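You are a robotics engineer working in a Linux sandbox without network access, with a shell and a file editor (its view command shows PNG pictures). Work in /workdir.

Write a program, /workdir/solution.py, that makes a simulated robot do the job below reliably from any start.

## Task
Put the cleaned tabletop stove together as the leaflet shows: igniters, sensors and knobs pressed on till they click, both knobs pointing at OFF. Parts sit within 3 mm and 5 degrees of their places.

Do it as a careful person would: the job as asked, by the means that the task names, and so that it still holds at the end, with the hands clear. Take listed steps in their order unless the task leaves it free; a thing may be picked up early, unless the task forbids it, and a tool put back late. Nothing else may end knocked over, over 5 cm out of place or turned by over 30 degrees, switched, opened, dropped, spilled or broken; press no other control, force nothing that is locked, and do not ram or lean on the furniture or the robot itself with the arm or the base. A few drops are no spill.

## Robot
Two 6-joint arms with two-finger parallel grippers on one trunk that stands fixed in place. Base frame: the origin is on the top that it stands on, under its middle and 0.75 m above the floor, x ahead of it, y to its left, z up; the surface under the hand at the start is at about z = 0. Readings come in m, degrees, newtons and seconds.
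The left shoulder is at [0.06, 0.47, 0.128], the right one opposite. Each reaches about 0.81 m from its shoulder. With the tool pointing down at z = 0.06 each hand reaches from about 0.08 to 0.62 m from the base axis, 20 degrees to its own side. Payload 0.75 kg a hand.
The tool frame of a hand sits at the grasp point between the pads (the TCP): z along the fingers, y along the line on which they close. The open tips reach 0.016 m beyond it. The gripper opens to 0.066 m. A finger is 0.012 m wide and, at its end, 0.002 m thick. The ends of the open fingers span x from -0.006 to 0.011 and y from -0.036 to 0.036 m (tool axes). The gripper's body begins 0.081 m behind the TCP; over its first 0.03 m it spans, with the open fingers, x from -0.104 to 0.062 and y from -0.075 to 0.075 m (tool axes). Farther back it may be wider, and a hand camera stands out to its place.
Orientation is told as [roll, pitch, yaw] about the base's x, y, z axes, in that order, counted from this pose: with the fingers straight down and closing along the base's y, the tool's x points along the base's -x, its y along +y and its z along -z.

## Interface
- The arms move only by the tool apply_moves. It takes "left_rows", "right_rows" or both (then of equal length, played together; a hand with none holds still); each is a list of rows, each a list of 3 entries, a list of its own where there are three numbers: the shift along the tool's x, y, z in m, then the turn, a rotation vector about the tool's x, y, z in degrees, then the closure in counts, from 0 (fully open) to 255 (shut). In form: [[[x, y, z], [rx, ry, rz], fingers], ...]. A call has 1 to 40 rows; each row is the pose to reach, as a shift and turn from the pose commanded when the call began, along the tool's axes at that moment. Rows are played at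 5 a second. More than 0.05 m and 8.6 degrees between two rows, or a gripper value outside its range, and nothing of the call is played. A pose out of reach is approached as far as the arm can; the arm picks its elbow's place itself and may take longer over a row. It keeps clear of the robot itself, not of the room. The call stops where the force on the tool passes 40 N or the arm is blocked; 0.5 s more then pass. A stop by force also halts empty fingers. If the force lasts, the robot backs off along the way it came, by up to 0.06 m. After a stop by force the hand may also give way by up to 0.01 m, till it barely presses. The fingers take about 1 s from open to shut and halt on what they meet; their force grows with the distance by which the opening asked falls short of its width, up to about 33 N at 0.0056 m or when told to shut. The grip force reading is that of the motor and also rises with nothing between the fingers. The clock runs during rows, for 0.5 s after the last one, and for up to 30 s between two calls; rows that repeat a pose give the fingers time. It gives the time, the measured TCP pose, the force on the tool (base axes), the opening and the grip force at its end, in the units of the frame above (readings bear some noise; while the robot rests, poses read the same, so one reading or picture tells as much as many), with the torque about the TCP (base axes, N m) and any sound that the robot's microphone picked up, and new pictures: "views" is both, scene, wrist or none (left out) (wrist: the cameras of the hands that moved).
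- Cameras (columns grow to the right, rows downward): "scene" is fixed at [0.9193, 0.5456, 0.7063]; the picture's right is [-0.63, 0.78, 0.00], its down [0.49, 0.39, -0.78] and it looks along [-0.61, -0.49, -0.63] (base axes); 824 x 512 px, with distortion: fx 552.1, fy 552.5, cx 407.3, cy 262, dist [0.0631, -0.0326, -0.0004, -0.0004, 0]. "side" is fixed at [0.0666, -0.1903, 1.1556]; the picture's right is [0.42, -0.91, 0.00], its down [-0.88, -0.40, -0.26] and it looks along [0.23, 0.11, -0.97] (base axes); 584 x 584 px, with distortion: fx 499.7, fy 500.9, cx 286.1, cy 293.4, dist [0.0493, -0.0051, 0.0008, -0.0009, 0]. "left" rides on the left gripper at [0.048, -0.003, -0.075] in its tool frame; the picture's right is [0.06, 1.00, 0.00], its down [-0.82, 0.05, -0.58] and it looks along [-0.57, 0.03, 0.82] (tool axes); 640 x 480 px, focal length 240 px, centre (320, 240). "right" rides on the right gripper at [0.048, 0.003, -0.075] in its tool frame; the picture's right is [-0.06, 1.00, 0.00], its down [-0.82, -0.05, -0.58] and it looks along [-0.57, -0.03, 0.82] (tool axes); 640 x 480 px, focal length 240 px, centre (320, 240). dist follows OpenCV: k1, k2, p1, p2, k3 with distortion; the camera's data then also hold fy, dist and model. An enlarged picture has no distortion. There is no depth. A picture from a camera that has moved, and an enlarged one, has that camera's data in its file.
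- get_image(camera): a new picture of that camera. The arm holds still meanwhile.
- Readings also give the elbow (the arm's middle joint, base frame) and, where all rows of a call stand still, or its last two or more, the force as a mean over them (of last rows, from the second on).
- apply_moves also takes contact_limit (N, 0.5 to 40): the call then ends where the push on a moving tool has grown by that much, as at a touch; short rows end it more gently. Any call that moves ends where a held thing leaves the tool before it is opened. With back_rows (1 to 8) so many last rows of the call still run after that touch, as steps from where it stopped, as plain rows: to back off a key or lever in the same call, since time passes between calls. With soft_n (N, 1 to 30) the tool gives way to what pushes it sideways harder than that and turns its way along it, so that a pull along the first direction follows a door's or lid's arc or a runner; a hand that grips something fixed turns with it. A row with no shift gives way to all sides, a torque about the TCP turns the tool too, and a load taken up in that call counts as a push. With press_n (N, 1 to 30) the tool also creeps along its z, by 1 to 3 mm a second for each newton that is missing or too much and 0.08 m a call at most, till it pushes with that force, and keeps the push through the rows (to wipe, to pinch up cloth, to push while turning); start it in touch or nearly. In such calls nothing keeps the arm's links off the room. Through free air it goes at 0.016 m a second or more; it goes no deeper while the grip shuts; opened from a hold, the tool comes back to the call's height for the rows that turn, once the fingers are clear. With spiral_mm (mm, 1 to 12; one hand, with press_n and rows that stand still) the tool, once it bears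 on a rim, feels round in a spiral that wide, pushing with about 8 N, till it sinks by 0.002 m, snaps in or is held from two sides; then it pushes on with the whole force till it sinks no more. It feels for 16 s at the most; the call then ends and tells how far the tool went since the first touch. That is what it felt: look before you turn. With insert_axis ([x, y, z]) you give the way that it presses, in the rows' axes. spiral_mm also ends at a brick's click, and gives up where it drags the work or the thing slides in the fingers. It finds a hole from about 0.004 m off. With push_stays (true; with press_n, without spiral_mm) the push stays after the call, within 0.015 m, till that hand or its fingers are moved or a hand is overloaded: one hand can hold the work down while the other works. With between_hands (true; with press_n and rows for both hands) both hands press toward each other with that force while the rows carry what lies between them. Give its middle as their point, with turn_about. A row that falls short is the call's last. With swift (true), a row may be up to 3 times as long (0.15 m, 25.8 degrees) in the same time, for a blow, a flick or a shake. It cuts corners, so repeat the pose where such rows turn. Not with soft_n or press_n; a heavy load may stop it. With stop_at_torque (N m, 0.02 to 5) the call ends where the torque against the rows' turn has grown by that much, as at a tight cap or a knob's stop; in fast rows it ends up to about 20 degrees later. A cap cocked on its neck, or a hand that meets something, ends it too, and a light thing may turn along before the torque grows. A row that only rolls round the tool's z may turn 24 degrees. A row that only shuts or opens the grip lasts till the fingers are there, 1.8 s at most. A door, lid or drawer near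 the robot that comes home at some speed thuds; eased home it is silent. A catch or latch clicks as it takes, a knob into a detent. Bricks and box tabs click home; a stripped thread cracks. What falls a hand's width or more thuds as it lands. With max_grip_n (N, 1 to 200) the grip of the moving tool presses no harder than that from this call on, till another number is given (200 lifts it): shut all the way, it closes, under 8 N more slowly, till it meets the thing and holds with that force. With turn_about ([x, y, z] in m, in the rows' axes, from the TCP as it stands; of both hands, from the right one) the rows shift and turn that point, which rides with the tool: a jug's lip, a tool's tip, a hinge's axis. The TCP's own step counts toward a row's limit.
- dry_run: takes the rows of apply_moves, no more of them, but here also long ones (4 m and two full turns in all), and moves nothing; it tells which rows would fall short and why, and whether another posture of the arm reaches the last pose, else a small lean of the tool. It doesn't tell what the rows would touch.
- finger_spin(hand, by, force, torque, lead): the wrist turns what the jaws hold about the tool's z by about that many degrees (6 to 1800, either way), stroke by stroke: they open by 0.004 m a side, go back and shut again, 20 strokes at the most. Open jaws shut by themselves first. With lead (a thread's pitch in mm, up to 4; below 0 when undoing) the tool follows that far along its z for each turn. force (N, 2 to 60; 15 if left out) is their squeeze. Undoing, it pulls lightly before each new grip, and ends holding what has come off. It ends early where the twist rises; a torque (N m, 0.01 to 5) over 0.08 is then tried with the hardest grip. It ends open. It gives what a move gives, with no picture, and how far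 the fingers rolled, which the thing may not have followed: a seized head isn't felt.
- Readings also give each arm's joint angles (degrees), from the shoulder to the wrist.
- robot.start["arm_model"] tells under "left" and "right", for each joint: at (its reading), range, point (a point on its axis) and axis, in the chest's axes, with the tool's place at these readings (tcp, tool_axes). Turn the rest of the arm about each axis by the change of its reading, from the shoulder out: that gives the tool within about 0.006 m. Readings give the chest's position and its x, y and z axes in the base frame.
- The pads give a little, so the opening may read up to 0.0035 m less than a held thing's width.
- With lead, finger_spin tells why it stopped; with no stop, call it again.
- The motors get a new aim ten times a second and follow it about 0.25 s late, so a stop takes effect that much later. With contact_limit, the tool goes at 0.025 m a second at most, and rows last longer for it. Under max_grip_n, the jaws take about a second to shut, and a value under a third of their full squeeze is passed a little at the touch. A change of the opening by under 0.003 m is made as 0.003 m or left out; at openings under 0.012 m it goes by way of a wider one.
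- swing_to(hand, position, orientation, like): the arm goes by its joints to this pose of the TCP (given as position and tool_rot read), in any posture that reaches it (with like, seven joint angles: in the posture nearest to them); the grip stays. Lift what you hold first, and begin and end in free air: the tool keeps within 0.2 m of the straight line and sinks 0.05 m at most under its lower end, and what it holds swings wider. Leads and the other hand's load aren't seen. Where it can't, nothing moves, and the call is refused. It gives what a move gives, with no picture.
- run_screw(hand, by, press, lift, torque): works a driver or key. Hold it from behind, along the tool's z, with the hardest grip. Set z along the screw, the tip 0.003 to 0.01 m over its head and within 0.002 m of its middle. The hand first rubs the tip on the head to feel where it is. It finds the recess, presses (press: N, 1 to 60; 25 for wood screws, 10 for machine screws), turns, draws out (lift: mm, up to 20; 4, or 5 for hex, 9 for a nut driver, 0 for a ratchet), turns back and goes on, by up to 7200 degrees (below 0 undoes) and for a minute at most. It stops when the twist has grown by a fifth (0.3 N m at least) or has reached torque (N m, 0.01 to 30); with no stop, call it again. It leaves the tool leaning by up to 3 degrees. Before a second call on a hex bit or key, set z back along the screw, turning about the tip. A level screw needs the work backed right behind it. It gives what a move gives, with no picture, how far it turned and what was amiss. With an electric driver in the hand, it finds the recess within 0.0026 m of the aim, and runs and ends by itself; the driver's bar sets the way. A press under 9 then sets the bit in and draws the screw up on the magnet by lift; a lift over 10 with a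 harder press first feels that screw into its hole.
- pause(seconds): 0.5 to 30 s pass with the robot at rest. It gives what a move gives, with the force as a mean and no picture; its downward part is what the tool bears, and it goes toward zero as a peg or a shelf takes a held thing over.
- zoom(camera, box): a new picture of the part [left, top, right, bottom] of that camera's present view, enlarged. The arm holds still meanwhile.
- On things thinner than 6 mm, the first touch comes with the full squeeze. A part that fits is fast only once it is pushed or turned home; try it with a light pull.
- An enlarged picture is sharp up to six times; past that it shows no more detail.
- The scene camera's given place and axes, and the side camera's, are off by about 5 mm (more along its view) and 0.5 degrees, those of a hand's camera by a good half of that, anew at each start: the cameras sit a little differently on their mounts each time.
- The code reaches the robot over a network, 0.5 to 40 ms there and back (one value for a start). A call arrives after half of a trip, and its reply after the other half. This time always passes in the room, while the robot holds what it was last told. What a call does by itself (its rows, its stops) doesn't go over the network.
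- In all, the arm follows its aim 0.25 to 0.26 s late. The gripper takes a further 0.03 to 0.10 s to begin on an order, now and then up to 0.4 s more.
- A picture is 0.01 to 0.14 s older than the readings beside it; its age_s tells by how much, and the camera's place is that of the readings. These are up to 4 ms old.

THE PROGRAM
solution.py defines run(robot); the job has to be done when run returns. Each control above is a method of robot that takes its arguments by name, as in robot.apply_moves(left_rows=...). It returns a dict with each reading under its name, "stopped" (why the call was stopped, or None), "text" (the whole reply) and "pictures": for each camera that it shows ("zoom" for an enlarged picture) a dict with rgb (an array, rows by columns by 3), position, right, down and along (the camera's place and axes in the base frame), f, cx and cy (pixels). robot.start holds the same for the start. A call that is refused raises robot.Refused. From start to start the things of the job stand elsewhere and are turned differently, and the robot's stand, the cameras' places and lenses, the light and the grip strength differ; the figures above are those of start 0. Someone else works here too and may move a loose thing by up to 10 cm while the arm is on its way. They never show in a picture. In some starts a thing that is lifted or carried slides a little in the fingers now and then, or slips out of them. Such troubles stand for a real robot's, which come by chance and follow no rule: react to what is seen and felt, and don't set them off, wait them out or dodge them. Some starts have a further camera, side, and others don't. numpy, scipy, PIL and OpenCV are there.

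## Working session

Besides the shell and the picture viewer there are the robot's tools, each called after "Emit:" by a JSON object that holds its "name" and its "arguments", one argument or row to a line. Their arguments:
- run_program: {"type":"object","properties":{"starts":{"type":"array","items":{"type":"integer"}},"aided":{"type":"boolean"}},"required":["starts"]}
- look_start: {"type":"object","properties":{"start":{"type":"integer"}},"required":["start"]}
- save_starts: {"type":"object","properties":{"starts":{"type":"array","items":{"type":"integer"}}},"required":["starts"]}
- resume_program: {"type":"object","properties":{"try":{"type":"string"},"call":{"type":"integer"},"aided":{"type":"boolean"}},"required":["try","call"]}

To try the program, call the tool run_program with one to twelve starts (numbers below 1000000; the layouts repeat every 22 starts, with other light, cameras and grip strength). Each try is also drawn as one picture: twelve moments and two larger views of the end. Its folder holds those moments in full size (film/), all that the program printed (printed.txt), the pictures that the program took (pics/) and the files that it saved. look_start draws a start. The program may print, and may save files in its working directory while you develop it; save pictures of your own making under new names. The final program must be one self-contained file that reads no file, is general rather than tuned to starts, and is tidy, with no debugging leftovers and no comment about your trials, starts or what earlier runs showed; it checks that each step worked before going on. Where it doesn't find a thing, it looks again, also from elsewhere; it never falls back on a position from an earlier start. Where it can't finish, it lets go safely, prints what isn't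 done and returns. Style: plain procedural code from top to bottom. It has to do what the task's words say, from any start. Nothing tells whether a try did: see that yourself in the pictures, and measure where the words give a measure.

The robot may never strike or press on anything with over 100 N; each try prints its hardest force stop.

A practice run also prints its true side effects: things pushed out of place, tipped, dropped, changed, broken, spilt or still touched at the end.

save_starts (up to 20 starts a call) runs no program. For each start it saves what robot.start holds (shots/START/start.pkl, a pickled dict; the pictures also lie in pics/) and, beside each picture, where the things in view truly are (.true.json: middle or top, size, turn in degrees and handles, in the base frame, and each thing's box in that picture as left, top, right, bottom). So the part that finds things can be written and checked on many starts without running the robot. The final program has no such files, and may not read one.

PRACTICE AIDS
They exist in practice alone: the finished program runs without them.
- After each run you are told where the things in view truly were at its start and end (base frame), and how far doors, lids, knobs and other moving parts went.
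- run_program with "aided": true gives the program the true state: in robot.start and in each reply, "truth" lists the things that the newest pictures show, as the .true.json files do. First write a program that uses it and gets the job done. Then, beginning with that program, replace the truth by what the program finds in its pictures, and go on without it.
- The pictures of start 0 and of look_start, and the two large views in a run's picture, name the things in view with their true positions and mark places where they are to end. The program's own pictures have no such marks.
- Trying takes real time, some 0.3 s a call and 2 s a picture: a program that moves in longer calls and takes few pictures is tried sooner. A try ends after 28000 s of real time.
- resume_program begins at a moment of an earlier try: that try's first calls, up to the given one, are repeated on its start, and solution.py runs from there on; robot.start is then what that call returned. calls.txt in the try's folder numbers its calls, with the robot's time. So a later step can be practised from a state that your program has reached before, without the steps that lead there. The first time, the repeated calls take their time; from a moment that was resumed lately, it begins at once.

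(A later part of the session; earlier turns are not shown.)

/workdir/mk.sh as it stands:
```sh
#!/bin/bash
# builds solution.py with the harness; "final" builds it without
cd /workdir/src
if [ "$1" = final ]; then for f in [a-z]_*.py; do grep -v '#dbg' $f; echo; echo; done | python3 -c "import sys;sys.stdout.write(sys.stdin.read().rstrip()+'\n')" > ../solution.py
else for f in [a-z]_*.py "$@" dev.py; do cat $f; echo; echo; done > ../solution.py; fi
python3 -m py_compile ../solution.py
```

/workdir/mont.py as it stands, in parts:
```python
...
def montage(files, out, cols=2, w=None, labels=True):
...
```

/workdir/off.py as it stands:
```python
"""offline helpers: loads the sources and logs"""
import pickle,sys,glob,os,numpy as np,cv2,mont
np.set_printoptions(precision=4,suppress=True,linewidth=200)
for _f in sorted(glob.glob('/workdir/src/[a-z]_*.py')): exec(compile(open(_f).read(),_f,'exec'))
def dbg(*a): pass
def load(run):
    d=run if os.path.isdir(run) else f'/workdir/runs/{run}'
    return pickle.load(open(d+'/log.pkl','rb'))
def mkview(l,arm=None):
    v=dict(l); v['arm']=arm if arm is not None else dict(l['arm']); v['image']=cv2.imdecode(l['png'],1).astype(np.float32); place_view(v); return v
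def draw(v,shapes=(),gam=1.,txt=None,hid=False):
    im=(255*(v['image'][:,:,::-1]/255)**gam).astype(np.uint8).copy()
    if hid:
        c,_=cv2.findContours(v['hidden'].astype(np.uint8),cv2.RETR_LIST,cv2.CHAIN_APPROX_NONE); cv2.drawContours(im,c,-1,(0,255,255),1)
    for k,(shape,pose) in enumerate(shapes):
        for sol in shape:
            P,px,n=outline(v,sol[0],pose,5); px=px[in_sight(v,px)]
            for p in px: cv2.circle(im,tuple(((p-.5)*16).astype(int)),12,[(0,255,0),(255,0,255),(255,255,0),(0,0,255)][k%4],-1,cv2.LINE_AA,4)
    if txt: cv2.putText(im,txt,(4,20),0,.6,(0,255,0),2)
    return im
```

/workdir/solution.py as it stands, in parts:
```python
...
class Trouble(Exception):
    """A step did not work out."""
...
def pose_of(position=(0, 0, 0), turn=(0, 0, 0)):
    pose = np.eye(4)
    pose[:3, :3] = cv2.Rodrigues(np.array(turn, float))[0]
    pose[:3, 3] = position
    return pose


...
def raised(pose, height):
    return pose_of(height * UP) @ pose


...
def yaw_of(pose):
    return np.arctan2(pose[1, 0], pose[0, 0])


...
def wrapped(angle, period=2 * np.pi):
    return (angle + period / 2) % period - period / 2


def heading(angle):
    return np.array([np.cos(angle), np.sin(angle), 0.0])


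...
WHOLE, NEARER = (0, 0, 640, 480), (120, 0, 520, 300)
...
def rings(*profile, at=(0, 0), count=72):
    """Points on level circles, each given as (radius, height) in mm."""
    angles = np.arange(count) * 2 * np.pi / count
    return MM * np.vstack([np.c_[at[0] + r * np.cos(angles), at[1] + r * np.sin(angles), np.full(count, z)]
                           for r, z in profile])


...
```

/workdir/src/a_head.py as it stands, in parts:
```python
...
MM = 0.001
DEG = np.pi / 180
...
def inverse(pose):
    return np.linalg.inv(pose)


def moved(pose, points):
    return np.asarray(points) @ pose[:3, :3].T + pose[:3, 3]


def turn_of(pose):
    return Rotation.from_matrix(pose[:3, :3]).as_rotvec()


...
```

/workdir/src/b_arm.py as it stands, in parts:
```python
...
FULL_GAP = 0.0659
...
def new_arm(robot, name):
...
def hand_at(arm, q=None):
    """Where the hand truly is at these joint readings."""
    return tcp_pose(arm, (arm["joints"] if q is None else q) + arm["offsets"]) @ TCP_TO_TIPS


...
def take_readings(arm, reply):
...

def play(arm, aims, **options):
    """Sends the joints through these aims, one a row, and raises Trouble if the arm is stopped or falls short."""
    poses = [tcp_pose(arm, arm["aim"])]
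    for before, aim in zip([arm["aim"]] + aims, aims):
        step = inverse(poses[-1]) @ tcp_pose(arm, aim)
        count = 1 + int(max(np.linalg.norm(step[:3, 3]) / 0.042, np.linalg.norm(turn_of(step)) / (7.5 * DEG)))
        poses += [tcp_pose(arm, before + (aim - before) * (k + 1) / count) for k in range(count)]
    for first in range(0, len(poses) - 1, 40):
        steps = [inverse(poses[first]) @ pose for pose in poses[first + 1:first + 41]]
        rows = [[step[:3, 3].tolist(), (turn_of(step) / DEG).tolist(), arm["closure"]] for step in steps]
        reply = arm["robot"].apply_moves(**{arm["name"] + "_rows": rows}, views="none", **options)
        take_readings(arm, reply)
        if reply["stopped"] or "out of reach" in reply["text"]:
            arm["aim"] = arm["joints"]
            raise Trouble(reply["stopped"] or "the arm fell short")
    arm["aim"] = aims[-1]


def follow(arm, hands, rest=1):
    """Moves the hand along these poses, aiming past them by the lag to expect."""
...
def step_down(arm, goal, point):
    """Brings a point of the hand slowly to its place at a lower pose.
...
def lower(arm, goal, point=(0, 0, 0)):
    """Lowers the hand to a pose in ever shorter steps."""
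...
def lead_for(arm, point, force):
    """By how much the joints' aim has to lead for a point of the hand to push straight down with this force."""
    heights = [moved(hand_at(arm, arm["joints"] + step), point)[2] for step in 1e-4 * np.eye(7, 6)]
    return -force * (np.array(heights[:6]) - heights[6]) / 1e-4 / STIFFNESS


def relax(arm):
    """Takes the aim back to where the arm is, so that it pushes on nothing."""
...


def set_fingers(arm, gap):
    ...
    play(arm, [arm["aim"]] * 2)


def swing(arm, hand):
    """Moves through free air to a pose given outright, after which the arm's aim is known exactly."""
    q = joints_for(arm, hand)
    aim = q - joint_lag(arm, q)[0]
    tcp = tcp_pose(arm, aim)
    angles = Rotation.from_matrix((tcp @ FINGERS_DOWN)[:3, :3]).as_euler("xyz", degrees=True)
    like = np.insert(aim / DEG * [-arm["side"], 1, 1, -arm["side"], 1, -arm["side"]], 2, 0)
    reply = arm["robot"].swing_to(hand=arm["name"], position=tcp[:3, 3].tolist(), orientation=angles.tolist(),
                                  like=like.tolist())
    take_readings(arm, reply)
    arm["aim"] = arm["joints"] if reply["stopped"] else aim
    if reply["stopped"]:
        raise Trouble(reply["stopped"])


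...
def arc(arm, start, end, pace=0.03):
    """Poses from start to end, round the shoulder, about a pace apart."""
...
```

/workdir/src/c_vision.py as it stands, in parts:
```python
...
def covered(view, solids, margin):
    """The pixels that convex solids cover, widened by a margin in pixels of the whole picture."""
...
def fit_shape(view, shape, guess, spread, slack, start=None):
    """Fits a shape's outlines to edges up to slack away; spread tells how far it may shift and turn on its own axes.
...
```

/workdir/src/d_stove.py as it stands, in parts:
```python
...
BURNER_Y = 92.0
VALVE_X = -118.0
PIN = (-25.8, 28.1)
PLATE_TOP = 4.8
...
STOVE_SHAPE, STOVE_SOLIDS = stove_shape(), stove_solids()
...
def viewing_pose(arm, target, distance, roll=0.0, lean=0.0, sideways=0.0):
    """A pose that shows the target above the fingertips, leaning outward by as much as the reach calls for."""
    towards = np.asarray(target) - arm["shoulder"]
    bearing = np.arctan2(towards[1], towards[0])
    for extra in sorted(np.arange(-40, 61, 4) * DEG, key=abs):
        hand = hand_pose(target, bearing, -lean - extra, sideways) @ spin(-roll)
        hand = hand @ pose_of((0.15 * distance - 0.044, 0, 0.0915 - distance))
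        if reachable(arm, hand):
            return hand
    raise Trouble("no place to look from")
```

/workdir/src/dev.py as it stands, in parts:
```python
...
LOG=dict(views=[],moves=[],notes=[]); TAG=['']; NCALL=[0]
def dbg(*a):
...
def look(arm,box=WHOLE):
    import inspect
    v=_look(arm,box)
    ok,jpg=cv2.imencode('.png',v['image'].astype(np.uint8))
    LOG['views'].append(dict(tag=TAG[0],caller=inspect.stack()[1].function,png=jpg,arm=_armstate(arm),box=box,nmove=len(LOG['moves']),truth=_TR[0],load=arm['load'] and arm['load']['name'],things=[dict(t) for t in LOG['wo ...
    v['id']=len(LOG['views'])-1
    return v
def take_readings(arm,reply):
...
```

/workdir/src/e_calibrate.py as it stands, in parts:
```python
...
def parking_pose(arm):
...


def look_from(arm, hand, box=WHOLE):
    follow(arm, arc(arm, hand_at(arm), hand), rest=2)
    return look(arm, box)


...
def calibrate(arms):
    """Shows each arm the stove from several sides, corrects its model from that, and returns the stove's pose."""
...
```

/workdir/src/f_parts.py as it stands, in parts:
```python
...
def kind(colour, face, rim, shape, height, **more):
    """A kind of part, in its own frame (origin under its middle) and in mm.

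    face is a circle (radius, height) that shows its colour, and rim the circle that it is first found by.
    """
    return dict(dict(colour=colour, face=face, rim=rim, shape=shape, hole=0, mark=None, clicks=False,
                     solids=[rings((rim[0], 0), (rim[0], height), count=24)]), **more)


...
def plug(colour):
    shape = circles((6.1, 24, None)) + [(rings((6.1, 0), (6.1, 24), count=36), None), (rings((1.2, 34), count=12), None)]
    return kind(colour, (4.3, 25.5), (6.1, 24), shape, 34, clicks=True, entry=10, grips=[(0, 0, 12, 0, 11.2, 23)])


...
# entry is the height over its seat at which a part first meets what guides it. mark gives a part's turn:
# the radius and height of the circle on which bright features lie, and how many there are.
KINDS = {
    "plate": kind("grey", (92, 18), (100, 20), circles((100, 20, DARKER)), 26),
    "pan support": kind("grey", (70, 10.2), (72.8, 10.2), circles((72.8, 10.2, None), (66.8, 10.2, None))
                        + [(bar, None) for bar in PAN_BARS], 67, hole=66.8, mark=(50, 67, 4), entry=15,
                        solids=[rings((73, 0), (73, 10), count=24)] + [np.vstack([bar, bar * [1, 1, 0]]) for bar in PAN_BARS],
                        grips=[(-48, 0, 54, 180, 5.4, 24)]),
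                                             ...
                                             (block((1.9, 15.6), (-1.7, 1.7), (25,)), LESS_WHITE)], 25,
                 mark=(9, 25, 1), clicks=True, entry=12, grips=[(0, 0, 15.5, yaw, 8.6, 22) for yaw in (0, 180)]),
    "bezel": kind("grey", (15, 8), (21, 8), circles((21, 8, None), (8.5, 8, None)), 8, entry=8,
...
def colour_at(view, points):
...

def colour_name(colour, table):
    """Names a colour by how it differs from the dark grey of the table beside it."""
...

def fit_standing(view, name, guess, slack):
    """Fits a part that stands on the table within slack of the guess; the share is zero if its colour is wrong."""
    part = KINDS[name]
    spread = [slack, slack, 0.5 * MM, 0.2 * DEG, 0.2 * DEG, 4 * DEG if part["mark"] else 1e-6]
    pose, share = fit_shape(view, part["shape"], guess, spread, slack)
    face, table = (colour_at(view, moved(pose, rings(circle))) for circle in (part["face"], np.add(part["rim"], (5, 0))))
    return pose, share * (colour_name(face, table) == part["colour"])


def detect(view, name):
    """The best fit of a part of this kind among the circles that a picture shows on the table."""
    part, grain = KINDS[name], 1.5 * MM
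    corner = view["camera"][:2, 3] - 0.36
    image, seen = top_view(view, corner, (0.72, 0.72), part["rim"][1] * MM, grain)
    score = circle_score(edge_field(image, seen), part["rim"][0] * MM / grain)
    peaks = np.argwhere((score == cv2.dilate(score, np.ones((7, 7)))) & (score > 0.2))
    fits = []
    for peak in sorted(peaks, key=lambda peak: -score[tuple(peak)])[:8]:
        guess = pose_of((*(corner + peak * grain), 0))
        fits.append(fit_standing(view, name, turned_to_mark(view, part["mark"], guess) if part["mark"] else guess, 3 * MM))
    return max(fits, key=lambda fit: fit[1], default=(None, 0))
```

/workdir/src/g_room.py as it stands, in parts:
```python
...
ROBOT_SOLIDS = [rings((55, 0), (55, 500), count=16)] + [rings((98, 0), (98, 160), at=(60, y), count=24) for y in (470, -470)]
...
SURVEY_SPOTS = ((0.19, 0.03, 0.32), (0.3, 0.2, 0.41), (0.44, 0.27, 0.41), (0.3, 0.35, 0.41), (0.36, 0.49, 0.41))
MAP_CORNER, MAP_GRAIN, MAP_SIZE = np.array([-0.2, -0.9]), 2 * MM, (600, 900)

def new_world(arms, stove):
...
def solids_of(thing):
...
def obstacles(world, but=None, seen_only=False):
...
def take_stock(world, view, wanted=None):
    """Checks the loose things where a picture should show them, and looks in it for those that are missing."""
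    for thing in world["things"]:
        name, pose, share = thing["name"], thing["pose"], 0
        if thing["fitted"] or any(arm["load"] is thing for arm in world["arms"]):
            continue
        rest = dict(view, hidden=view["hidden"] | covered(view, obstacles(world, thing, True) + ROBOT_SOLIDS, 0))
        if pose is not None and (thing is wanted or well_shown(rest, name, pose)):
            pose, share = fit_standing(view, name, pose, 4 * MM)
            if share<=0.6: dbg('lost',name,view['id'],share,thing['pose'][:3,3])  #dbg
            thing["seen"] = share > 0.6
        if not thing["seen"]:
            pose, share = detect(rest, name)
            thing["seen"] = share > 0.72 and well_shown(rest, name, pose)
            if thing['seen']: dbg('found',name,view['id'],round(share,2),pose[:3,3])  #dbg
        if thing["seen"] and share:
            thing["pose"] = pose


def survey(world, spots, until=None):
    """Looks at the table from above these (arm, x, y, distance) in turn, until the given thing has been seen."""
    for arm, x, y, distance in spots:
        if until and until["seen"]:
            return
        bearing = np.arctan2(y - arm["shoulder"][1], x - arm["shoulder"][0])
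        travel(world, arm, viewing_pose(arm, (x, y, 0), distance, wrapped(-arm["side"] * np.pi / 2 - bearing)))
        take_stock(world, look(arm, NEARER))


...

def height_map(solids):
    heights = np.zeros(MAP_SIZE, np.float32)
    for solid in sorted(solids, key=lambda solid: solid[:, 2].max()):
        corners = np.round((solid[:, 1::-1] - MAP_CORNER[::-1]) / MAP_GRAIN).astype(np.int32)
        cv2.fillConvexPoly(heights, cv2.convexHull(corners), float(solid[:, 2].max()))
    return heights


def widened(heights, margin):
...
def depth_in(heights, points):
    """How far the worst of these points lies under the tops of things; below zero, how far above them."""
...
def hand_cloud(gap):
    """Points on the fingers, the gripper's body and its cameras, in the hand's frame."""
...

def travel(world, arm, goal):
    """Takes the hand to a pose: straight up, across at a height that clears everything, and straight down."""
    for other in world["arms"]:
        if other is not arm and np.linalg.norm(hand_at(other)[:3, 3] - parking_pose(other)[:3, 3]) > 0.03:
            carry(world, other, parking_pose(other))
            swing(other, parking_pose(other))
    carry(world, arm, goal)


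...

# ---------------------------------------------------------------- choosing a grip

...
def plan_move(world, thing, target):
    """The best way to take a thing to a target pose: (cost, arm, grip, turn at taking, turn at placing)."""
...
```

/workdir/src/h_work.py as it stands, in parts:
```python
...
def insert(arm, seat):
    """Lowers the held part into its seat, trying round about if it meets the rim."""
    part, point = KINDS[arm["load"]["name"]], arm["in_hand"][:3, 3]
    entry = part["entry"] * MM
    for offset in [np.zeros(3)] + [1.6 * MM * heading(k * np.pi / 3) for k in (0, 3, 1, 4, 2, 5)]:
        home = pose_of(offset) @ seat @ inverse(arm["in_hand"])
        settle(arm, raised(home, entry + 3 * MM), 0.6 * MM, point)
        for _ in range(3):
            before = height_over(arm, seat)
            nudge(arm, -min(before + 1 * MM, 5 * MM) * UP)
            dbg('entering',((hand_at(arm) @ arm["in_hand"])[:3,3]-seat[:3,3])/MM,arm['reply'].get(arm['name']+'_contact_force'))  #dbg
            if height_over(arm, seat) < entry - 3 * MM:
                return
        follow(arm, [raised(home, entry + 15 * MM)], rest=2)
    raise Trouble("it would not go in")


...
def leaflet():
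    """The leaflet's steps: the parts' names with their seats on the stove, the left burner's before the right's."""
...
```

```bash
cd /workdir && grep 'entering\|down\|==' runs/018_start0/dbg.txt | awk '$1>194' | cut -c1-70 | sed 's/entering/e/; s/down/d/' | paste -sd' ' | sed 's/ [0-9]* == /\n/g' | tr -s ' '
```

```text
195 == drip ring left 0.2 pitch -8 call 195 219 e [ 0.3 -1. 3.9] [-0.5, 0.3, 0.3] 220 e [ 0.1 -0.4 -0.7] [0.6, -1.5, 1.2] 221 d [ 0.4 -0.8 -1. ] [0.7, -1.2, 5.3]
drip ring right 0.0 pitch 0 call 225 251 e [1.3 0.5 6.9] [0.9, -1.1, 0.6] 252 e [1. 1.5 3.3] [0.6, -0.4, 0.3] 253 e [1.3 2.1 0.3] [0.4, 0.0, 4.1] 254 d [1.3 2.3 0.1] [-1.2, -1.0, 12.6]
large burner base left 1.4 pitch -16 call 258 281 e [-0. 0.2 15.7] [1.7, -1.1, 0.8] 282 e [ 0.6 -0.3 11. ] [1.5, -0.9, 1.3] 283 d [0.1 0.4 6.5] [1.4, -2.5, 0.8] 284 d [0.5 0.3 3.4] [1.1, -0.8, 1.1] 285 d [0.316 0.297 0.372] [1.7, -0.8, 4.3] 286 d [0.457 0.006 0.211] [1.0, -1.2, 8.8]
small burner base right 0.5 pitch 0 call 290 316 e [-1.5 0.8 12.3] [1.9, 1.9, 0.6] 317 d [-1.5 0.8 8.5] [1.1, 0.3, 1.9] 318 d [-1.4 1.1 5. ] [-0.3, 0.2, 2.1] 319 d [-1.4 1. 0. ] [-1.0, 0.5, 4.5] 320 d [-1.2 1.1 -0.1] [-2.5, -0.7, 8.4]
large flame ring left 0.9 pitch -16 call 324 349 e [-0.3 1.3 1.6] [3.4, -2.7, -0.1] 350 d [-0. 1.1 1.5] [0.9, -0.5, -0.2]
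small flame ring right 0.0 pitch 0 call 354 377 e [-0.7 -0.1 3.7] [1.2, 0.2, 0.5] 378 e [-0.177 0.678 0.694] [0.2, 0.9, 6.6] 379 d [-0.1 0.7 0.6] [0.4, 0.2, 11.4]
large burner cap left 0.9 pitch -16 call 383 404 e [0.5 0.6 3.3] [0.6, -0.4, 0.6] 405 e [ 0.099 -0.01 -0.461] [0.8, -1.0, 7.9] 406 d [ 0.372 -0.445 -0.449] [1.2, -1.1, 10.6]
small burner cap right 0.0 pitch 0 call 410 439 e [1.5 0.8 7.6] [2.4, 2.5, 1.1] 440 e [2.5 1.6 6.2] [1.1, 1.5, 1.0] 441 e [2.3 1.4 2. ] [1.2, 0.9, 0.1] 447 e [1.7 0.5 5.6] [3.5, 2.6, 0.9] 448 e [ 0.9 -0.4 -0.2] [2.8, 3.7, 0.0] 449 d [ 1. 0.3 -0.7] [3.2, 2.5, 2.1]
pan support left 1.0 pitch -8 call 453 485 e [-0.2 0.2 13.1] [2.7, -3.2, -2.5] 486 e [-0.5 0. 8.8] [2.9, -3.9, -2.0] 487 d [-0.2 -0.5 6.2] [1.8, -3.2, -1.2] 488 d [-0.9 0.4 0.6] [3.1, -6.1, 3.0] 489 d [-0.9 0.3 0.8] [0.3, 0.2, -2.1]
pan support right 0.2 pitch 8 call 493 516 e [-0.4 -1. 13.8] [5.7, 4.4, -0.8] 517 e [ 0. -0.7 10.1] [4.0, 3.5, -1.3] 518 d [ 0. -0.6 7.1] [2.7, 1.9, -2.2] 519 d [0.6 0.2 6. ] [2.3, 3.4, -1.3] 520 d [0.5 0.1 1.2] [3.3, 2.4, -0.1] 521 d [ 0.8 0.6 -0.6] [4.6, 3.4, 5.2] 522 d [ 0.8 0.5 -0.6] [2.9, 2.2, 3.3]
bezel left 1.5 pitch 16 call 526 548 e [ 0.2 -1.6 9.7] [-0.5, 0.6, 1.0] 549 e [ 1.4 -0.9 7.2] [-1.1, 3.4, 6.4] 550 e [ 1.6 -0.2 6.3] [-3.2, 2.0, 14.3] 561 e [ 1.5 -2. 9.6] [1.4, -1.4, 3.3] 562 e [ 1.4 -1.7 7.8] [-1.3, 1.7, 5.0] 563 e [ 1.7 -1.3 7.2] [-3.4, 5.7, 12.9] 575 e [-0.1 -0.2 6.4] [-0.5, 1.7, 1.7] 576 e [0.9 0. 3.4] [0.7, 1.4, 2.4] 577 d [0.9 0. 0.4] [-0.6, -0.1, 5.2] 578 d [ 0.9 0.1 -0. ] [0.9, -0.2, 8.7]
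bezel right 0.0 pitch 0 call 582 602 e [-0. 0.5 7. ] [0.6, -0.3, 1.0] 603 e [0.1 0.6 2.4] [-0.1, 0.7, 2.0] 604 d [0.2 0.6 0.8] [0.0, -1.6, 4.0] 605 d [0.3 0.6 0.7] [-0.1, -0.2, 12.9]
knob left 0.0 pitch 0 call 609 630 e [-0.5 0.2 9.9] [0.3, -0.2, 1.4] 631 e [-0.3 0.5 5.2] [0.2, 1.2, 1.2] 632 d [ 0.1 -0.1 1.2] [0.6, 0.3, 7.3] 633 d [ 0.2 -0.2 1.2] [0.5, 0.2, 9.3]
knob right 0.0 pitch 0 call 639 660 e [ 0.8 0.6 10.4] [0.1, 0.2, 1.4] 661 e [0.1 1. 6.1] [0.6, 0.3, 1.6] 662 d [0.3 1. 1.6] [0.3, -0.9, 5.8] 663 d [0.5 1.2 1.5] [0.3, 0.0, 10.3]
```

```bash
cd /workdir && cat > tmp/loc.py <<'E'
import sys; sys.path.insert(0,'/workdir')
from off import *
def shape_with(shape,part,seat):
    reach=part['rim'][0]
    def hidden(solid): return part['hole']-1.5<np.hypot(*(solid-seat[:3,3])[:,:2].T).max()/MM<reach+1.5
    return [(s,c) for s,c in shape if not hidden(s)]+[(moved(seat,s),c) for s,c in part['shape']]
L=load(sys.argv[1]); shape=list(STOVE_SHAPE); S=L['stove']; ims=[]
steps=[(n,s) for n,ps in leaflet() for s in ps]; k=0
for i,l in enumerate(L['views']):
    if l['caller']!='place': continue
    v=mkview(l); name,seat=steps[k]; part=KINDS[name]
    if l['load']: v['hidden']|=covered(v,[moved(v['hand']@l['arm']['in_hand'],s) for s in part['solids']],3)
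    else: v['hidden']|=covered(v,[moved(S@seat,s) for s in part['solids']],3)
    st,share=fit_shape(v,shape,S,[1*MM]*3+[.3*DEG]*3,3*MM)
    print(i,name,'hover' if l['load'] else '   after',round(share,2),((st@seat-S@seat)[:3,3]/MM).round(1),(turn_of(inverse(S)@st)/DEG).round(1),end='' if l['load'] else '\n')
    if l['load']: ims.append(draw(v,[(shape,st)],.9,str(i)))
    else:
        v=mkview(l); pose,share=fit_shape(v,part['shape'],S@seat,[2*MM,2*MM,.3*MM,.3*DEG,.3*DEG,3*DEG],3*MM); print('      part',round(share,2),((pose-S@seat)[:3,3]/MM).round(1))
        shape=shape_with(shape,part,inverse(S)@pose); k+=1
mont.montage(ims[4:16],'tmp/a.png',4,480)
E
python3 tmp/loc.py 018_start0
```

```text
26 flame sensor hover 0.73 [0.2 0.2 0.1] [ 0.1  0.1 -0.1]27 flame sensor    after 0.82 [ 0.6 -0.2 -0.1] [-0.   0.2  0. ]
      part 0.69 [0.5 0.  0.4]
30 flame sensor hover 0.81 [-0.1  0.2 -0.5] [ 0.2  0.2 -0. ]31 flame sensor    after 0.8 [ 0.   0.1 -0.4] [ 0.1  0.3 -0.1]
      part 0.86 [0.5 0.8 0.5]
34 igniter hover 0.86 [ 0.1  0.  -0.2] [-0.2  0.1  0.1]35 igniter    after 0.78 [ 0.   0.1 -0.4] [-0.1  0.1 -0. ]
      part 0.74 [-0.1  0.1  0.6]
38 igniter hover 0.77 [ 0.1 -0.  -0.1] [0.2 0.3 0.1]39 igniter    after 0.84 [ 0.2  0.1 -0.2] [0.2 0.3 0. ]
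      part 0.81 [0.6 0.3 0.3]
42 drip ring hover 0.39 [-0.6 -0.   1.2] [0.  0.2 0.1]43 drip ring    after 0.45 [-0.3  0.1  0.2] [ 0.  -0.1 -0. ]
      part 0.94 [ 0.  -0.9 -0.1]
46 drip ring hover 0.61 [-1.1  0.1  1.1] [-0.6  0.6 -0.1]47 drip ring    after 0.58 [-1.1  0.   0.8] [-0.3  0.2 -0. ]
      part 0.72 [ 0.3  0.3 -0.6]
50 large burner base hover 0.7 [-0.2  0.2  0.1] [-0.   0.2  0.1]51 large burner base    after 0.67 [-0.1 -0.2  0.2] [-0. -0. -0.]
      part 0.82 [-0.2 -0.1  0.2]
54 small burner base hover 0.66 [-0.1  0.2  0.7] [ 0.8 -1.9  0.2]55 small burner base    after 0.47 [-0.   0.  -0.9] [ 0.4 -0.2 -0. ]
      part 0.87 [0.8 0.1 0.2]
58 large flame ring hover 0.71 [-0.1  0.1  0.1] [-0.1  0.1  0. ]59 large flame ring    after 0.69 [-0.  -0.1  0.2] [-0.  -0.1 -0.1]
      part 0.78 [-0.5  0.8  0.6]
62 small flame ring hover 0.57 [-0.1  0.3 -0.3] [0.2 0.2 0.5]63 small flame ring    after 0.47 [-0.1  0.1 -0. ] [0.1 0.  0.1]
      part 0.87 [-0.1  0.   0.8]
66 large burner cap hover 0.66 [-0.2  0.2  0.1] [ 0.  0. -0.]67 large burner cap    after 0.72 [-0.1  0.2  0.2] [0.1 0.1 0. ]
      part 0.95 [-0.1 -0.3 -0.2]
70 small burner cap hover 0.63 [-0.3 -0.2  0.4] [ 0.5 -0.5  0.4]71 small burner cap    after 0.6 [-0.5 -0.7 -1.5] [ 0.2 -0.5  0.1]
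      part 0.89 [ 1.1 -1.4 -0.9]
74 pan support hover 0.8 [-1.6 -2.3 -2.2] [-0.1 -0.5  0.5]75 pan support    after 0.74 [-0.1 -0.2  1.1] [ 0.1 -0.7  0. ]
      part 0.73 [-2.   1.2 -0.3]
78 pan support hover 0.72 [ 0.  -0.7 -1.1] [0.2 0.3 0.1]79 pan support    after 0.78 [ 0.3 -0.7 -0.9] [0.1 0.3 0.1]
      part 0.73 [-0.4 -1.5 -0.4]
82 bezel hover 0.74 [-0.2  0.4  0.1] [-0.2 -0.3 -0.1]83 bezel    after 0.65 [-0.2  0.7 -0.6] [-0.1  0.  -0.2]
      part 1.0 [ 0.1  0.3 -0.3]
86 bezel hover 0.74 [-0.5  0.6  0.3] [ 0.2 -0.1  0.1]87 bezel    after 0.65 [-0.3  0.6  0.5] [ 0.2 -0.1  0. ]
      part 0.92 [ 0.5  0.3 -0.1]
90 knob hover 0.8 [0.  0.  0.9] [-0.2  0.4 -0. ]91 knob    after 0.74 [-0.4 -0.1  0.4] [-0.   0.2  0. ]
      part 0.9 [-0.   0.2 -0.5]
94 knob hover 0.84 [ 0.2  0.3 -1. ] [-0.3  0.3  0.1]95 knob    after 0.74 [-0.8  0.   1.3] [-0.7 -0.6  0. ]
      part 0.88 [ 0.6  0.5 -0.1]
```

View /workdir/tmp/a.png

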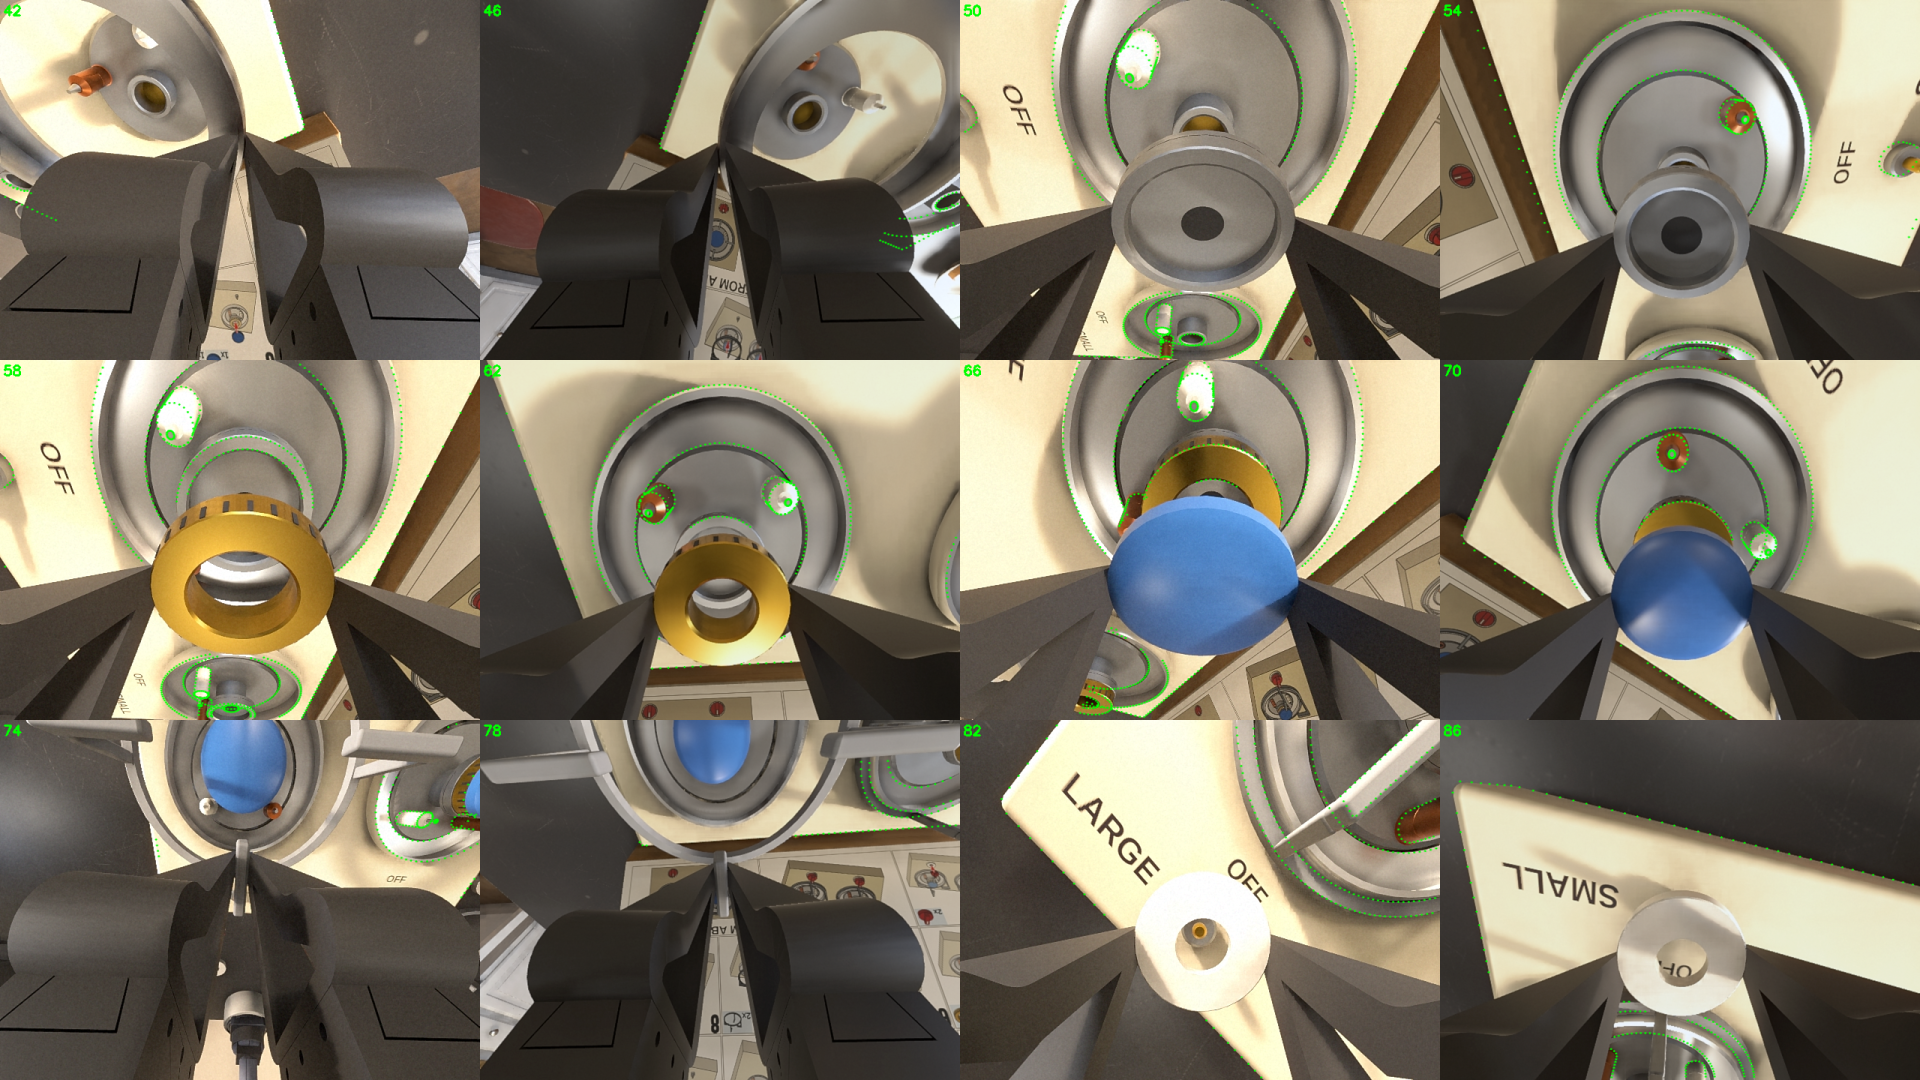

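```bash
cd /workdir && cat > src/h_work.py <<'E'
# ---------------------------------------------------------------- taking and fitting a part

SEARCH = [np.zeros(3)] * 2 + [r * MM * heading(k * np.pi / 3) for r in (1.5,) for k in (0, 3, 1, 4, 2, 5)]


def find(world, thing):
    """Looks for a thing that is not in its known place, beginning where it was last seen."""
    last = thing["pose"][:2, 3] if thing["pose"] is not None else np.zeros(2)
    for spots in (SURVEY_SPOTS, FURTHER_SPOTS):
        survey(world, sorted(survey_spots(world, spots), key=lambda spot: np.hypot(*(spot[1:3] - last))), [thing])
    if not thing["seen"]:
        raise Trouble("it was not found")


def frame_for(thing):
    return WHOLE if KINDS[thing["name"]]["hole"] else NEARER


def take(world, thing, plan):
    """Grips a thing, after two looks on the way down to see that everything is still in its place."""
    arm = plan["arm"]
    planned = [(other, other["pose"]) for other in world["things"] if other["pose"] is not None]
    top = max(solid[:, 2].max() for solid in solids_of(thing))
    for clearance in (max(0.09 - top, 0.045), 0.018):
        hand = thing["pose"] @ plan["take"] @ plan["grip"]
        hand = raised(hand, top + clearance - hand[2, 3])
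        if clearance > 0.04:
            travel(world, arm, hand, plan["opening"])
        else:
            follow(arm, arc(arm, hand_at(arm), hand, 0.015))
        take_stock(world, look(arm, frame_for(thing)), thing)
        if not thing["seen"] or any(np.linalg.norm((other["pose"] - pose)[:3, 3]) > 8 * MM for other, pose in planned):
            raise Trouble("something has been moved")
    lower(arm, thing["pose"] @ plan["take"] @ plan["grip"])
    set_fingers(arm, 0)
    dbg('gap',arm['gap'],round(plan['held'],4),arm['reply'][arm['name']+'_gripper_force'])  #dbg
    if abs(arm["gap"] - plan["held"]) > 1.6 * MM:
        raise Trouble("the grip missed it")
    arm["load"], arm["in_hand"] = thing, inverse(hand_at(arm)) @ thing["pose"] @ plan["take"]
    arm["in_hand"][1, 3] = inverse(plan["grip"])[1, 3]


def measure_load(arm):
    """Corrects where the held part lies in the hand; it may have slid along the fingers or turned between them."""
    view = look(arm, frame_for(arm["load"]))
    shape = [(moved(arm["in_hand"], solid), change) for solid, change in KINDS[arm["load"]["name"]]["shape"]]
    fits = [fit_shape(view, shape, view["hand"], np.array([1.5, 0.7, 1.5, 17, 50, 26]) * MM, 3 * MM)]
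    if fits[0][1] < 0.6:
        fits += [fit_shape(view, shape, view["hand"], np.array([3, 0.7, 4, 17, 200, 26]) * MM, 4 * MM,
                           np.array([0, 0, slid, 0, turned, 0])) for slid in (0, 4 * MM) for turned in (0, -0.15, 0.15)]
    pose, share = max(fits, key=lambda fit: fit[1] + 0.1 * (fit is fits[0]))
    slip = inverse(view["hand"]) @ pose
    dbg('in hand',view['id'],round(share,2),len(fits),slip[:3,3]/MM,turn_of(slip)/DEG,arm['gap'])  #dbg
    if share > 0.4:
        arm["in_hand"] = slip @ arm["in_hand"]
    return share > 0.4


def load_at(arm):
    return hand_at(arm) @ arm["in_hand"]


def sink(arm, place, entry):
    """Lowers the held part until it rests, steering it to a place while it is above the entry height.

    Returns how high above that place it then is.
    """
    point, home, free = arm["in_hand"][:3, 3], place @ inverse(arm["in_hand"]), arm["push"]
    for _ in range(24):
        height = (load_at(arm) - place)[2, 3]
        if arm["push"] < free + 3.5:
            drop = 4 * MM if 5 * MM < height < entry - 3 * MM else 2.3 * MM
            step_down(arm, raised(home, height - drop) if height > entry else raised(hand_at(arm), -drop), point)
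        else:
            play(arm, [arm["aim"] + lead_for(arm, point, 2.5)] * 2)
            if (load_at(arm) - place)[2, 3] > height - 0.6 * MM:
                break
        dbg('  sink',(load_at(arm)-place)[:3,3]/MM,arm['push'])  #dbg
    dbg('rests',(load_at(arm)-place)[:3,3]/MM,arm['push'],free)  #dbg
    return (load_at(arm) - place)[2, 3]


def press(arm):
    """Pushes down harder and harder, within what the arm allows, until there is a click."""
    for _ in range(9):
        if "snap" in arm["sounds"] or arm["push"] > 29:
            break
        play(arm, [arm["aim"] + lead_for(arm, (0, 0, 0), 4)] * 2)
        dbg('  press',hand_at(arm)[:3,3]/MM,arm['push'])  #dbg
    dbg('pressed',arm['push'],arm['sounds'])  #dbg


def let_go(arm, opening):
    """Stops pushing, opens the fingers and lifts them clear."""
    relax(arm)
    arm["load"] = None
    set_fingers(arm, opening)
    follow(arm, arc(arm, hand_at(arm), raised(hand_at(arm), 0.05), 0.012))


def put(world, plan, place, offsets):
    """Carries the held part to a place and lowers it there, trying these offsets in turn if it meets a rim."""
    arm, thing = plan["arm"], plan["arm"]["load"]
    part = KINDS[thing["name"]]
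    entry = part["entry"] * MM
    for offset in offsets:
        target = pose_of(offset) @ place
        travel(world, arm, raised(target @ inverse(arm["in_hand"]), 0.062 if part["hole"] else entry + 0.028))
        if abs(arm["gap"] - plan["held"]) > 2.5 * MM:
            raise Trouble("it has shifted in the fingers")
        measure_load(arm)
        lower(arm, raised(target @ inverse(arm["in_hand"]), entry + 2.5 * MM), arm["in_hand"][:3, 3])
        if sink(arm, target, entry) < (5.5 if part["clicks"] else 2.6) * MM:
            return
    raise Trouble("it would not go in")


def check(arm, thing, place):
    """Looks whether a part sits at its place, from two heights if need be."""
    part = KINDS[thing["name"]]
    spread = [2 * MM, 2 * MM, 0.3 * MM, 0.3 * DEG, 0.3 * DEG, 4 * DEG if part["mark"] else 1e-6]
    for again in (False, True):
        if again:
            follow(arm, arc(arm, hand_at(arm), raised(hand_at(arm), 0.03)))
        view = look(arm, frame_for(thing))
        pose, share = fit_shape(view, part["shape"], place, spread, 4 * MM)
        off = inverse(place) @ pose
        dbg('check',view['id'],round(share,2),(pose-place)[:3,3]/MM,turn_of(off)/DEG)  #dbg
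        thing.update(pose=pose if share > 0.5 else place, seen=share > 0.5)
        if share > 0.5 and np.hypot(*off[:2, 3]) < 2.4 * MM and abs(yaw_of(off)) < 3.5 * DEG:
            return
    raise Trouble("it does not sit right")


def install(world, thing, plan, seat):
    """Takes a part, puts it on its seat, presses it till it clicks if it is to, and checks it."""
    arm, part, place = plan["arm"], KINDS[thing["name"]], seat @ plan["put"]
    take(world, thing, plan)
    arm["sounds"] = ""
    put(world, plan, place, SEARCH)
    if part["clicks"]:
        press(arm)
    thing["pose"] = place
    let_go(arm, plan["opening"])
    for _ in range(3):
        if part["clicks"] and "snap" not in arm["sounds"]:
            lower(arm, raised(place @ plan["grip"], part["clicks"] * MM))
            set_fingers(arm, 0)
            press(arm)
            let_go(arm, plan["opening"])
    if part["clicks"] and "snap" not in arm["sounds"]:
        raise Trouble("it did not click")
    check(arm, thing, place)
    thing["fitted"] = True


def recover(world, plan):
    """Frees the hand after a trouble: what it still holds goes back to where it came from."""
    arm, thing = plan["arm"], plan["arm"]["load"]
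    if thing and arm["gap"] > plan["held"] / 2:
        try:
            put(world, dict(plan, held=arm["gap"]), thing["pose"] @ plan["take"], [np.zeros(3)])
        except Trouble as trouble:
            print("putting back the %s: %s" % (thing["name"], trouble))
    elif thing:
        thing["seen"] = False
    if arm["closure"] == 255:
        let_go(arm, plan["opening"])


# ---------------------------------------------------------------- the job

def seats(x, z, y=0):
    return [pose_of(np.array([x, side * BURNER_Y + y, z]) * MM) for side in (1, -1)]


def leaflet():
    """The leaflet's steps: the parts' names with their seats on the stove, the left burner's before the right's."""
    steps = [("flame sensor", seats(PIN[0], PLATE_TOP, -PIN[1])), ("igniter", seats(PIN[0], PLATE_TOP, PIN[1])),
             ("drip ring", seats(0, 0))]
    for name, z in (("burner base", 4.8), ("flame ring", 27.5), ("burner cap", 37.5)):
        steps += [(size + name, [seat]) for size, seat in zip(("large ", "small "), seats(0, z))]
    return steps + [("pan support", seats(0, 0)), ("bezel", seats(VALVE_X, 0)), ("knob", seats(VALVE_X, 8))]


def fill_seat(world, name, seat):
    """Fits a part of this kind on a seat, trying again after troubles."""
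    things = [thing for thing in world["things"] if thing["name"] == name and not thing["fitted"]]
    TAG[0]=name  #dbg
    for _ in range(6):
        plan = None
        try:
            for thing in things:
                find(world, thing)
            thing = max(things, key=lambda thing: thing["pose"][1, 3] + 10 * thing["pose"][2, 3])
            plan = plan_move(world, thing, seat)
            dbg('==',name,plan['arm']['name'],round(plan['cost'],1),'pitch',round(np.arcsin(-plan['grip'][0,2])/DEG),thing['pose'][:3,3])  #dbg
            if plan["cost"] > 100:
                raise Trouble("there is no room to grip it")
            return install(world, thing, plan, seat)
        except Trouble as trouble:
            print("%s: %s" % (name, trouble))
            dbg('TROUBLE',name,trouble)  #dbg
            if plan:
                recover(world, plan)
    raise Trouble("the %s could not be fitted" % name)


def run(robot):
    arms = [new_arm(robot, name) for name in ("left", "right")]
    steps = [(name, seat) for name, places in leaflet() for seat in places]
    world = None
    try:
        for arm in arms:
            swing(arm, parking_pose(arm))
        world = new_world(arms, calibrate(arms))
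        LOG['world']=world; dbg('stove',world['stove'][:3,3],yaw_of(world['stove'])/DEG,*[a['offsets']/DEG for a in arms])  #dbg
        survey(world, survey_spots(world, SURVEY_SPOTS), world["things"])
        while steps:
            fill_seat(world, steps[0][0], world["stove"] @ steps[0][1])
            steps.pop(0)
        print("The stove is put together.")
    except Trouble as trouble:
        print("Stopped: %s. Not fitted: %s." % (trouble, ", ".join(name for name, _ in steps)))
    for arm in arms if world else []:
        carry(world, arm, parking_pose(arm))
E
python3 - <<'E'
s=open('src/g_room.py').read()
a=s.index('def survey(');b=s.index('def height_map')
s=s[:a]+'''def survey(world, spots, wanted):
    """Looks at the table from above these (arm, x, y, distance) in turn, until the wanted things have been seen."""
    for arm, x, y, distance in spots:
        if all(thing["seen"] for thing in wanted):
            return
        bearing = np.arctan2(y - arm["shoulder"][1], x - arm["shoulder"][0])
        hand = viewing_pose(arm, (x, y, 0), distance, wrapped(-arm["side"] * np.pi / 2 - bearing))
        heights = widened(height_map(obstacles(world) + ROBOT_SOLIDS), 20 * MM)
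        if hand is not None and depth_in(heights, moved(hand, hand_cloud(FULL_GAP))) < -25 * MM:
            travel(world, arm, hand, FULL_GAP)
            take_stock(world, look(arm, NEARER))


def survey_spots(world, spots):
    return [(arm, x, y * arm["side"] - 0.04, distance) for arm in world["arms"] for x, y, distance in spots]


'''+s[b:]
s=s.replace('''MAP_CORNER, MAP_GRAIN''','''FURTHER_SPOTS = [(x, y, 0.3) for x in (0.14, 0.26, 0.38, 0.5) for y in (0.08, 0.2, 0.32, 0.44, 0.56)]\nMAP_CORNER, MAP_GRAIN''',1)
a=s.index('def travel(');b=s.index('# ---------------------------------------------------------------- choosing')
s=s[:a]+'''def travel(world, arm, goal, gap=None):
    """Parks the other arm and takes this one to a pose, with the fingers opened to a gap if one is given."""
    for other in world["arms"]:
        if other is not arm and np.linalg.norm(hand_at(other)[:3, 3] - parking_pose(other)[:3, 3]) > 0.03:
            carry(world, other, parking_pose(other))
            swing(other, parking_pose(other))
    if gap and abs(gap - arm["gap"]) > 1 * MM:
        set_fingers(arm, gap)
    carry(world, arm, goal)


def carry(world, arm, goal):
    """Moves the hand straight up, across at a height that clears everything, and straight down."""
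    start = hand_at(arm)
    cloud = hand_cloud(arm["gap"])
    if arm["load"]:
        cloud = np.vstack([cloud] + [moved(arm["in_hand"], solid) for solid in KINDS[arm["load"]["name"]]["solids"]])
    heights = widened(height_map(obstacles(world, arm["load"])), 20 * MM)
    way = [(hand[2, 3], depth_in(heights, moved(hand, cloud)) + 25 * MM) for hand in [start] + arc(arm, start, goal, 0.015)]
    level = max([z + depth for z, depth in way if depth > 0], default=0)
    corners = [start] + [raised(hand, max(level - hand[2, 3], 0)) for hand in (start, goal)] + [goal]
    follow(arm, [hand for a, b in zip(corners, corners[1:]) for hand in arc(arm, a, b) + [b]])


'''+s[b:]
s=s.replace("pose, share = fit_standing(view, name, pose, 4 * MM)","pose, share = fit_standing(view, name, pose, 4 * MM)")
open('src/g_room.py','w').write(s)

s=open('src/d_stove.py').read()
s=s.replace('''    raise Trouble("no place to look from")''','''    return None''').replace("by as much as the reach calls for.","by as much as the reach calls for, if any.")
open('src/d_stove.py','w').write(s)
s=open('src/e_calibrate.py').read()
s=s.replace('''def look_from(arm, hand, box=WHOLE):
    follow(arm, arc(arm, hand_at(arm), hand), rest=2)
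    return look(arm, box)''','''def look_from(arm, hand):
    if hand is not None:
        follow(arm, arc(arm, hand_at(arm), hand), rest=2)
    return look(arm)''')
open('src/e_calibrate.py','w').write(s)

s=open('src/f_parts.py').read()
a=s.index('def fit_standing');b=s.index('def detect')
s=s[:a]+'''def fit_standing(view, name, guess, slack):
    """Fits a part that stands upright within slack of the guess."""
    part = KINDS[name]
    spread = [slack, slack, 0.5 * MM, 0.2 * DEG, 0.2 * DEG, 4 * DEG if part["mark"] else 1e-6]
    return fit_shape(view, part["shape"], guess, spread, slack)


def has_colour(view, part, pose):
    face, table = (colour_at(view, moved(pose, rings(circle))) for circle in (part["face"], np.add(part["rim"], (5, 0))))
    return colour_name(face, table) == part["colour"]


'''+s[b:]
s=s.replace("    return max(fits, key=lambda fit: fit[1], default=(None, 0))","    return max((fit for fit in fits if has_colour(view, part, fit[0])), key=lambda fit: fit[1], default=(None, 0))")
s=s.replace("34, clicks=True,","34, clicks=19,").replace("clicks=True, entry=12","clicks=1.5, entry=12").replace("clicks=False","clicks=0")
s=s.replace("# the radius and height of the circle on which bright features lie, and how many there are.","# the radius and height of the circle on which bright features lie, and how many there are. A part that clicks\n# can be pressed again with its grip raised by that much, so that the fingers bear on its shoulder.")
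open('src/f_parts.py','w').write(s)

s=open('src/b_arm.py').read()
s=s.replace('''        reply = arm["robot"].apply_moves(**{arm["name"] + "_rows": rows}, views="none", **options)
        take_readings(arm, reply)
        if reply["stopped"] or "out of reach" in reply["text"]:
            arm["aim"] = arm["joints"]
            raise Trouble(reply["stopped"] or "the arm fell short")
''','''        order(arm, "apply_moves", **{arm["name"] + "_rows": rows}, views="none")
''')
s=s.replace('''def play(arm, aims, **options):
    """Sends the joints through these aims, one a row, and raises Trouble if the arm is stopped or falls short."""''','''def order(arm, control, **arguments):
    """Calls one of the robot's controls, and raises Trouble if it is refused, is stopped or falls short."""
    try:
        reply = getattr(arm["robot"], control)(**arguments)
    except arm["robot"].Refused as refusal:
        raise Trouble(str(refusal))
    take_readings(arm, reply)
    if reply["stopped"] or "out of reach" in reply["text"]:
        arm["aim"] = arm["joints"]
        raise Trouble(reply["stopped"] or "the arm fell short")


def play(arm, aims):
    """Sends the joints through these aims, one a row."""''')
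s=s.replace('''    reply = arm["robot"].swing_to(hand=arm["name"], position=tcp[:3, 3].tolist(), orientation=angles.tolist(),
                                  like=like.tolist())
    take_readings(arm, reply)
    arm["aim"] = arm["joints"] if reply["stopped"] else aim
    if reply["stopped"]:
        raise Trouble(reply["stopped"])
''','''    order(arm, "swing_to", hand=arm["name"], position=tcp[:3, 3].tolist(), orientation=angles.tolist(), like=like.tolist())
    arm["aim"] = aim
''')
open('src/b_arm.py','w').write(s)
s=open('src/dev.py').read()
s=s.replace("    v['id']=len(LOG['views'])-1\n","    v['id']=len(LOG['views'])-1; LOG['views'][-1]['call']=NCALL[0]; LOG['views'][-1]['told']=v.get('told')\n")
open('src/dev.py','w').write(s)
E
./mk.sh; python3 -m pyflakes solution.py 2>/dev/null | head; grep -n 'settle\|nudge' solution.py
```

```text
(no output)
```

```bash
cd /workdir && python3 - <<'E'
s=open('src/g_room.py').read()
s=s.replace('''    if gap and abs(gap - arm["gap"]) > 1 * MM:
        set_fingers(arm, gap)
    carry(world, arm, goal)
''','''    if gap and gap < arm["gap"] - 1 * MM:
        set_fingers(arm, gap)
    carry(world, arm, goal)
    if gap and gap > arm["gap"] + 1 * MM:
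        set_fingers(arm, gap)
''')
open('src/g_room.py','w').write(s)
E
./mk.sh
```

```text
(no output)
```

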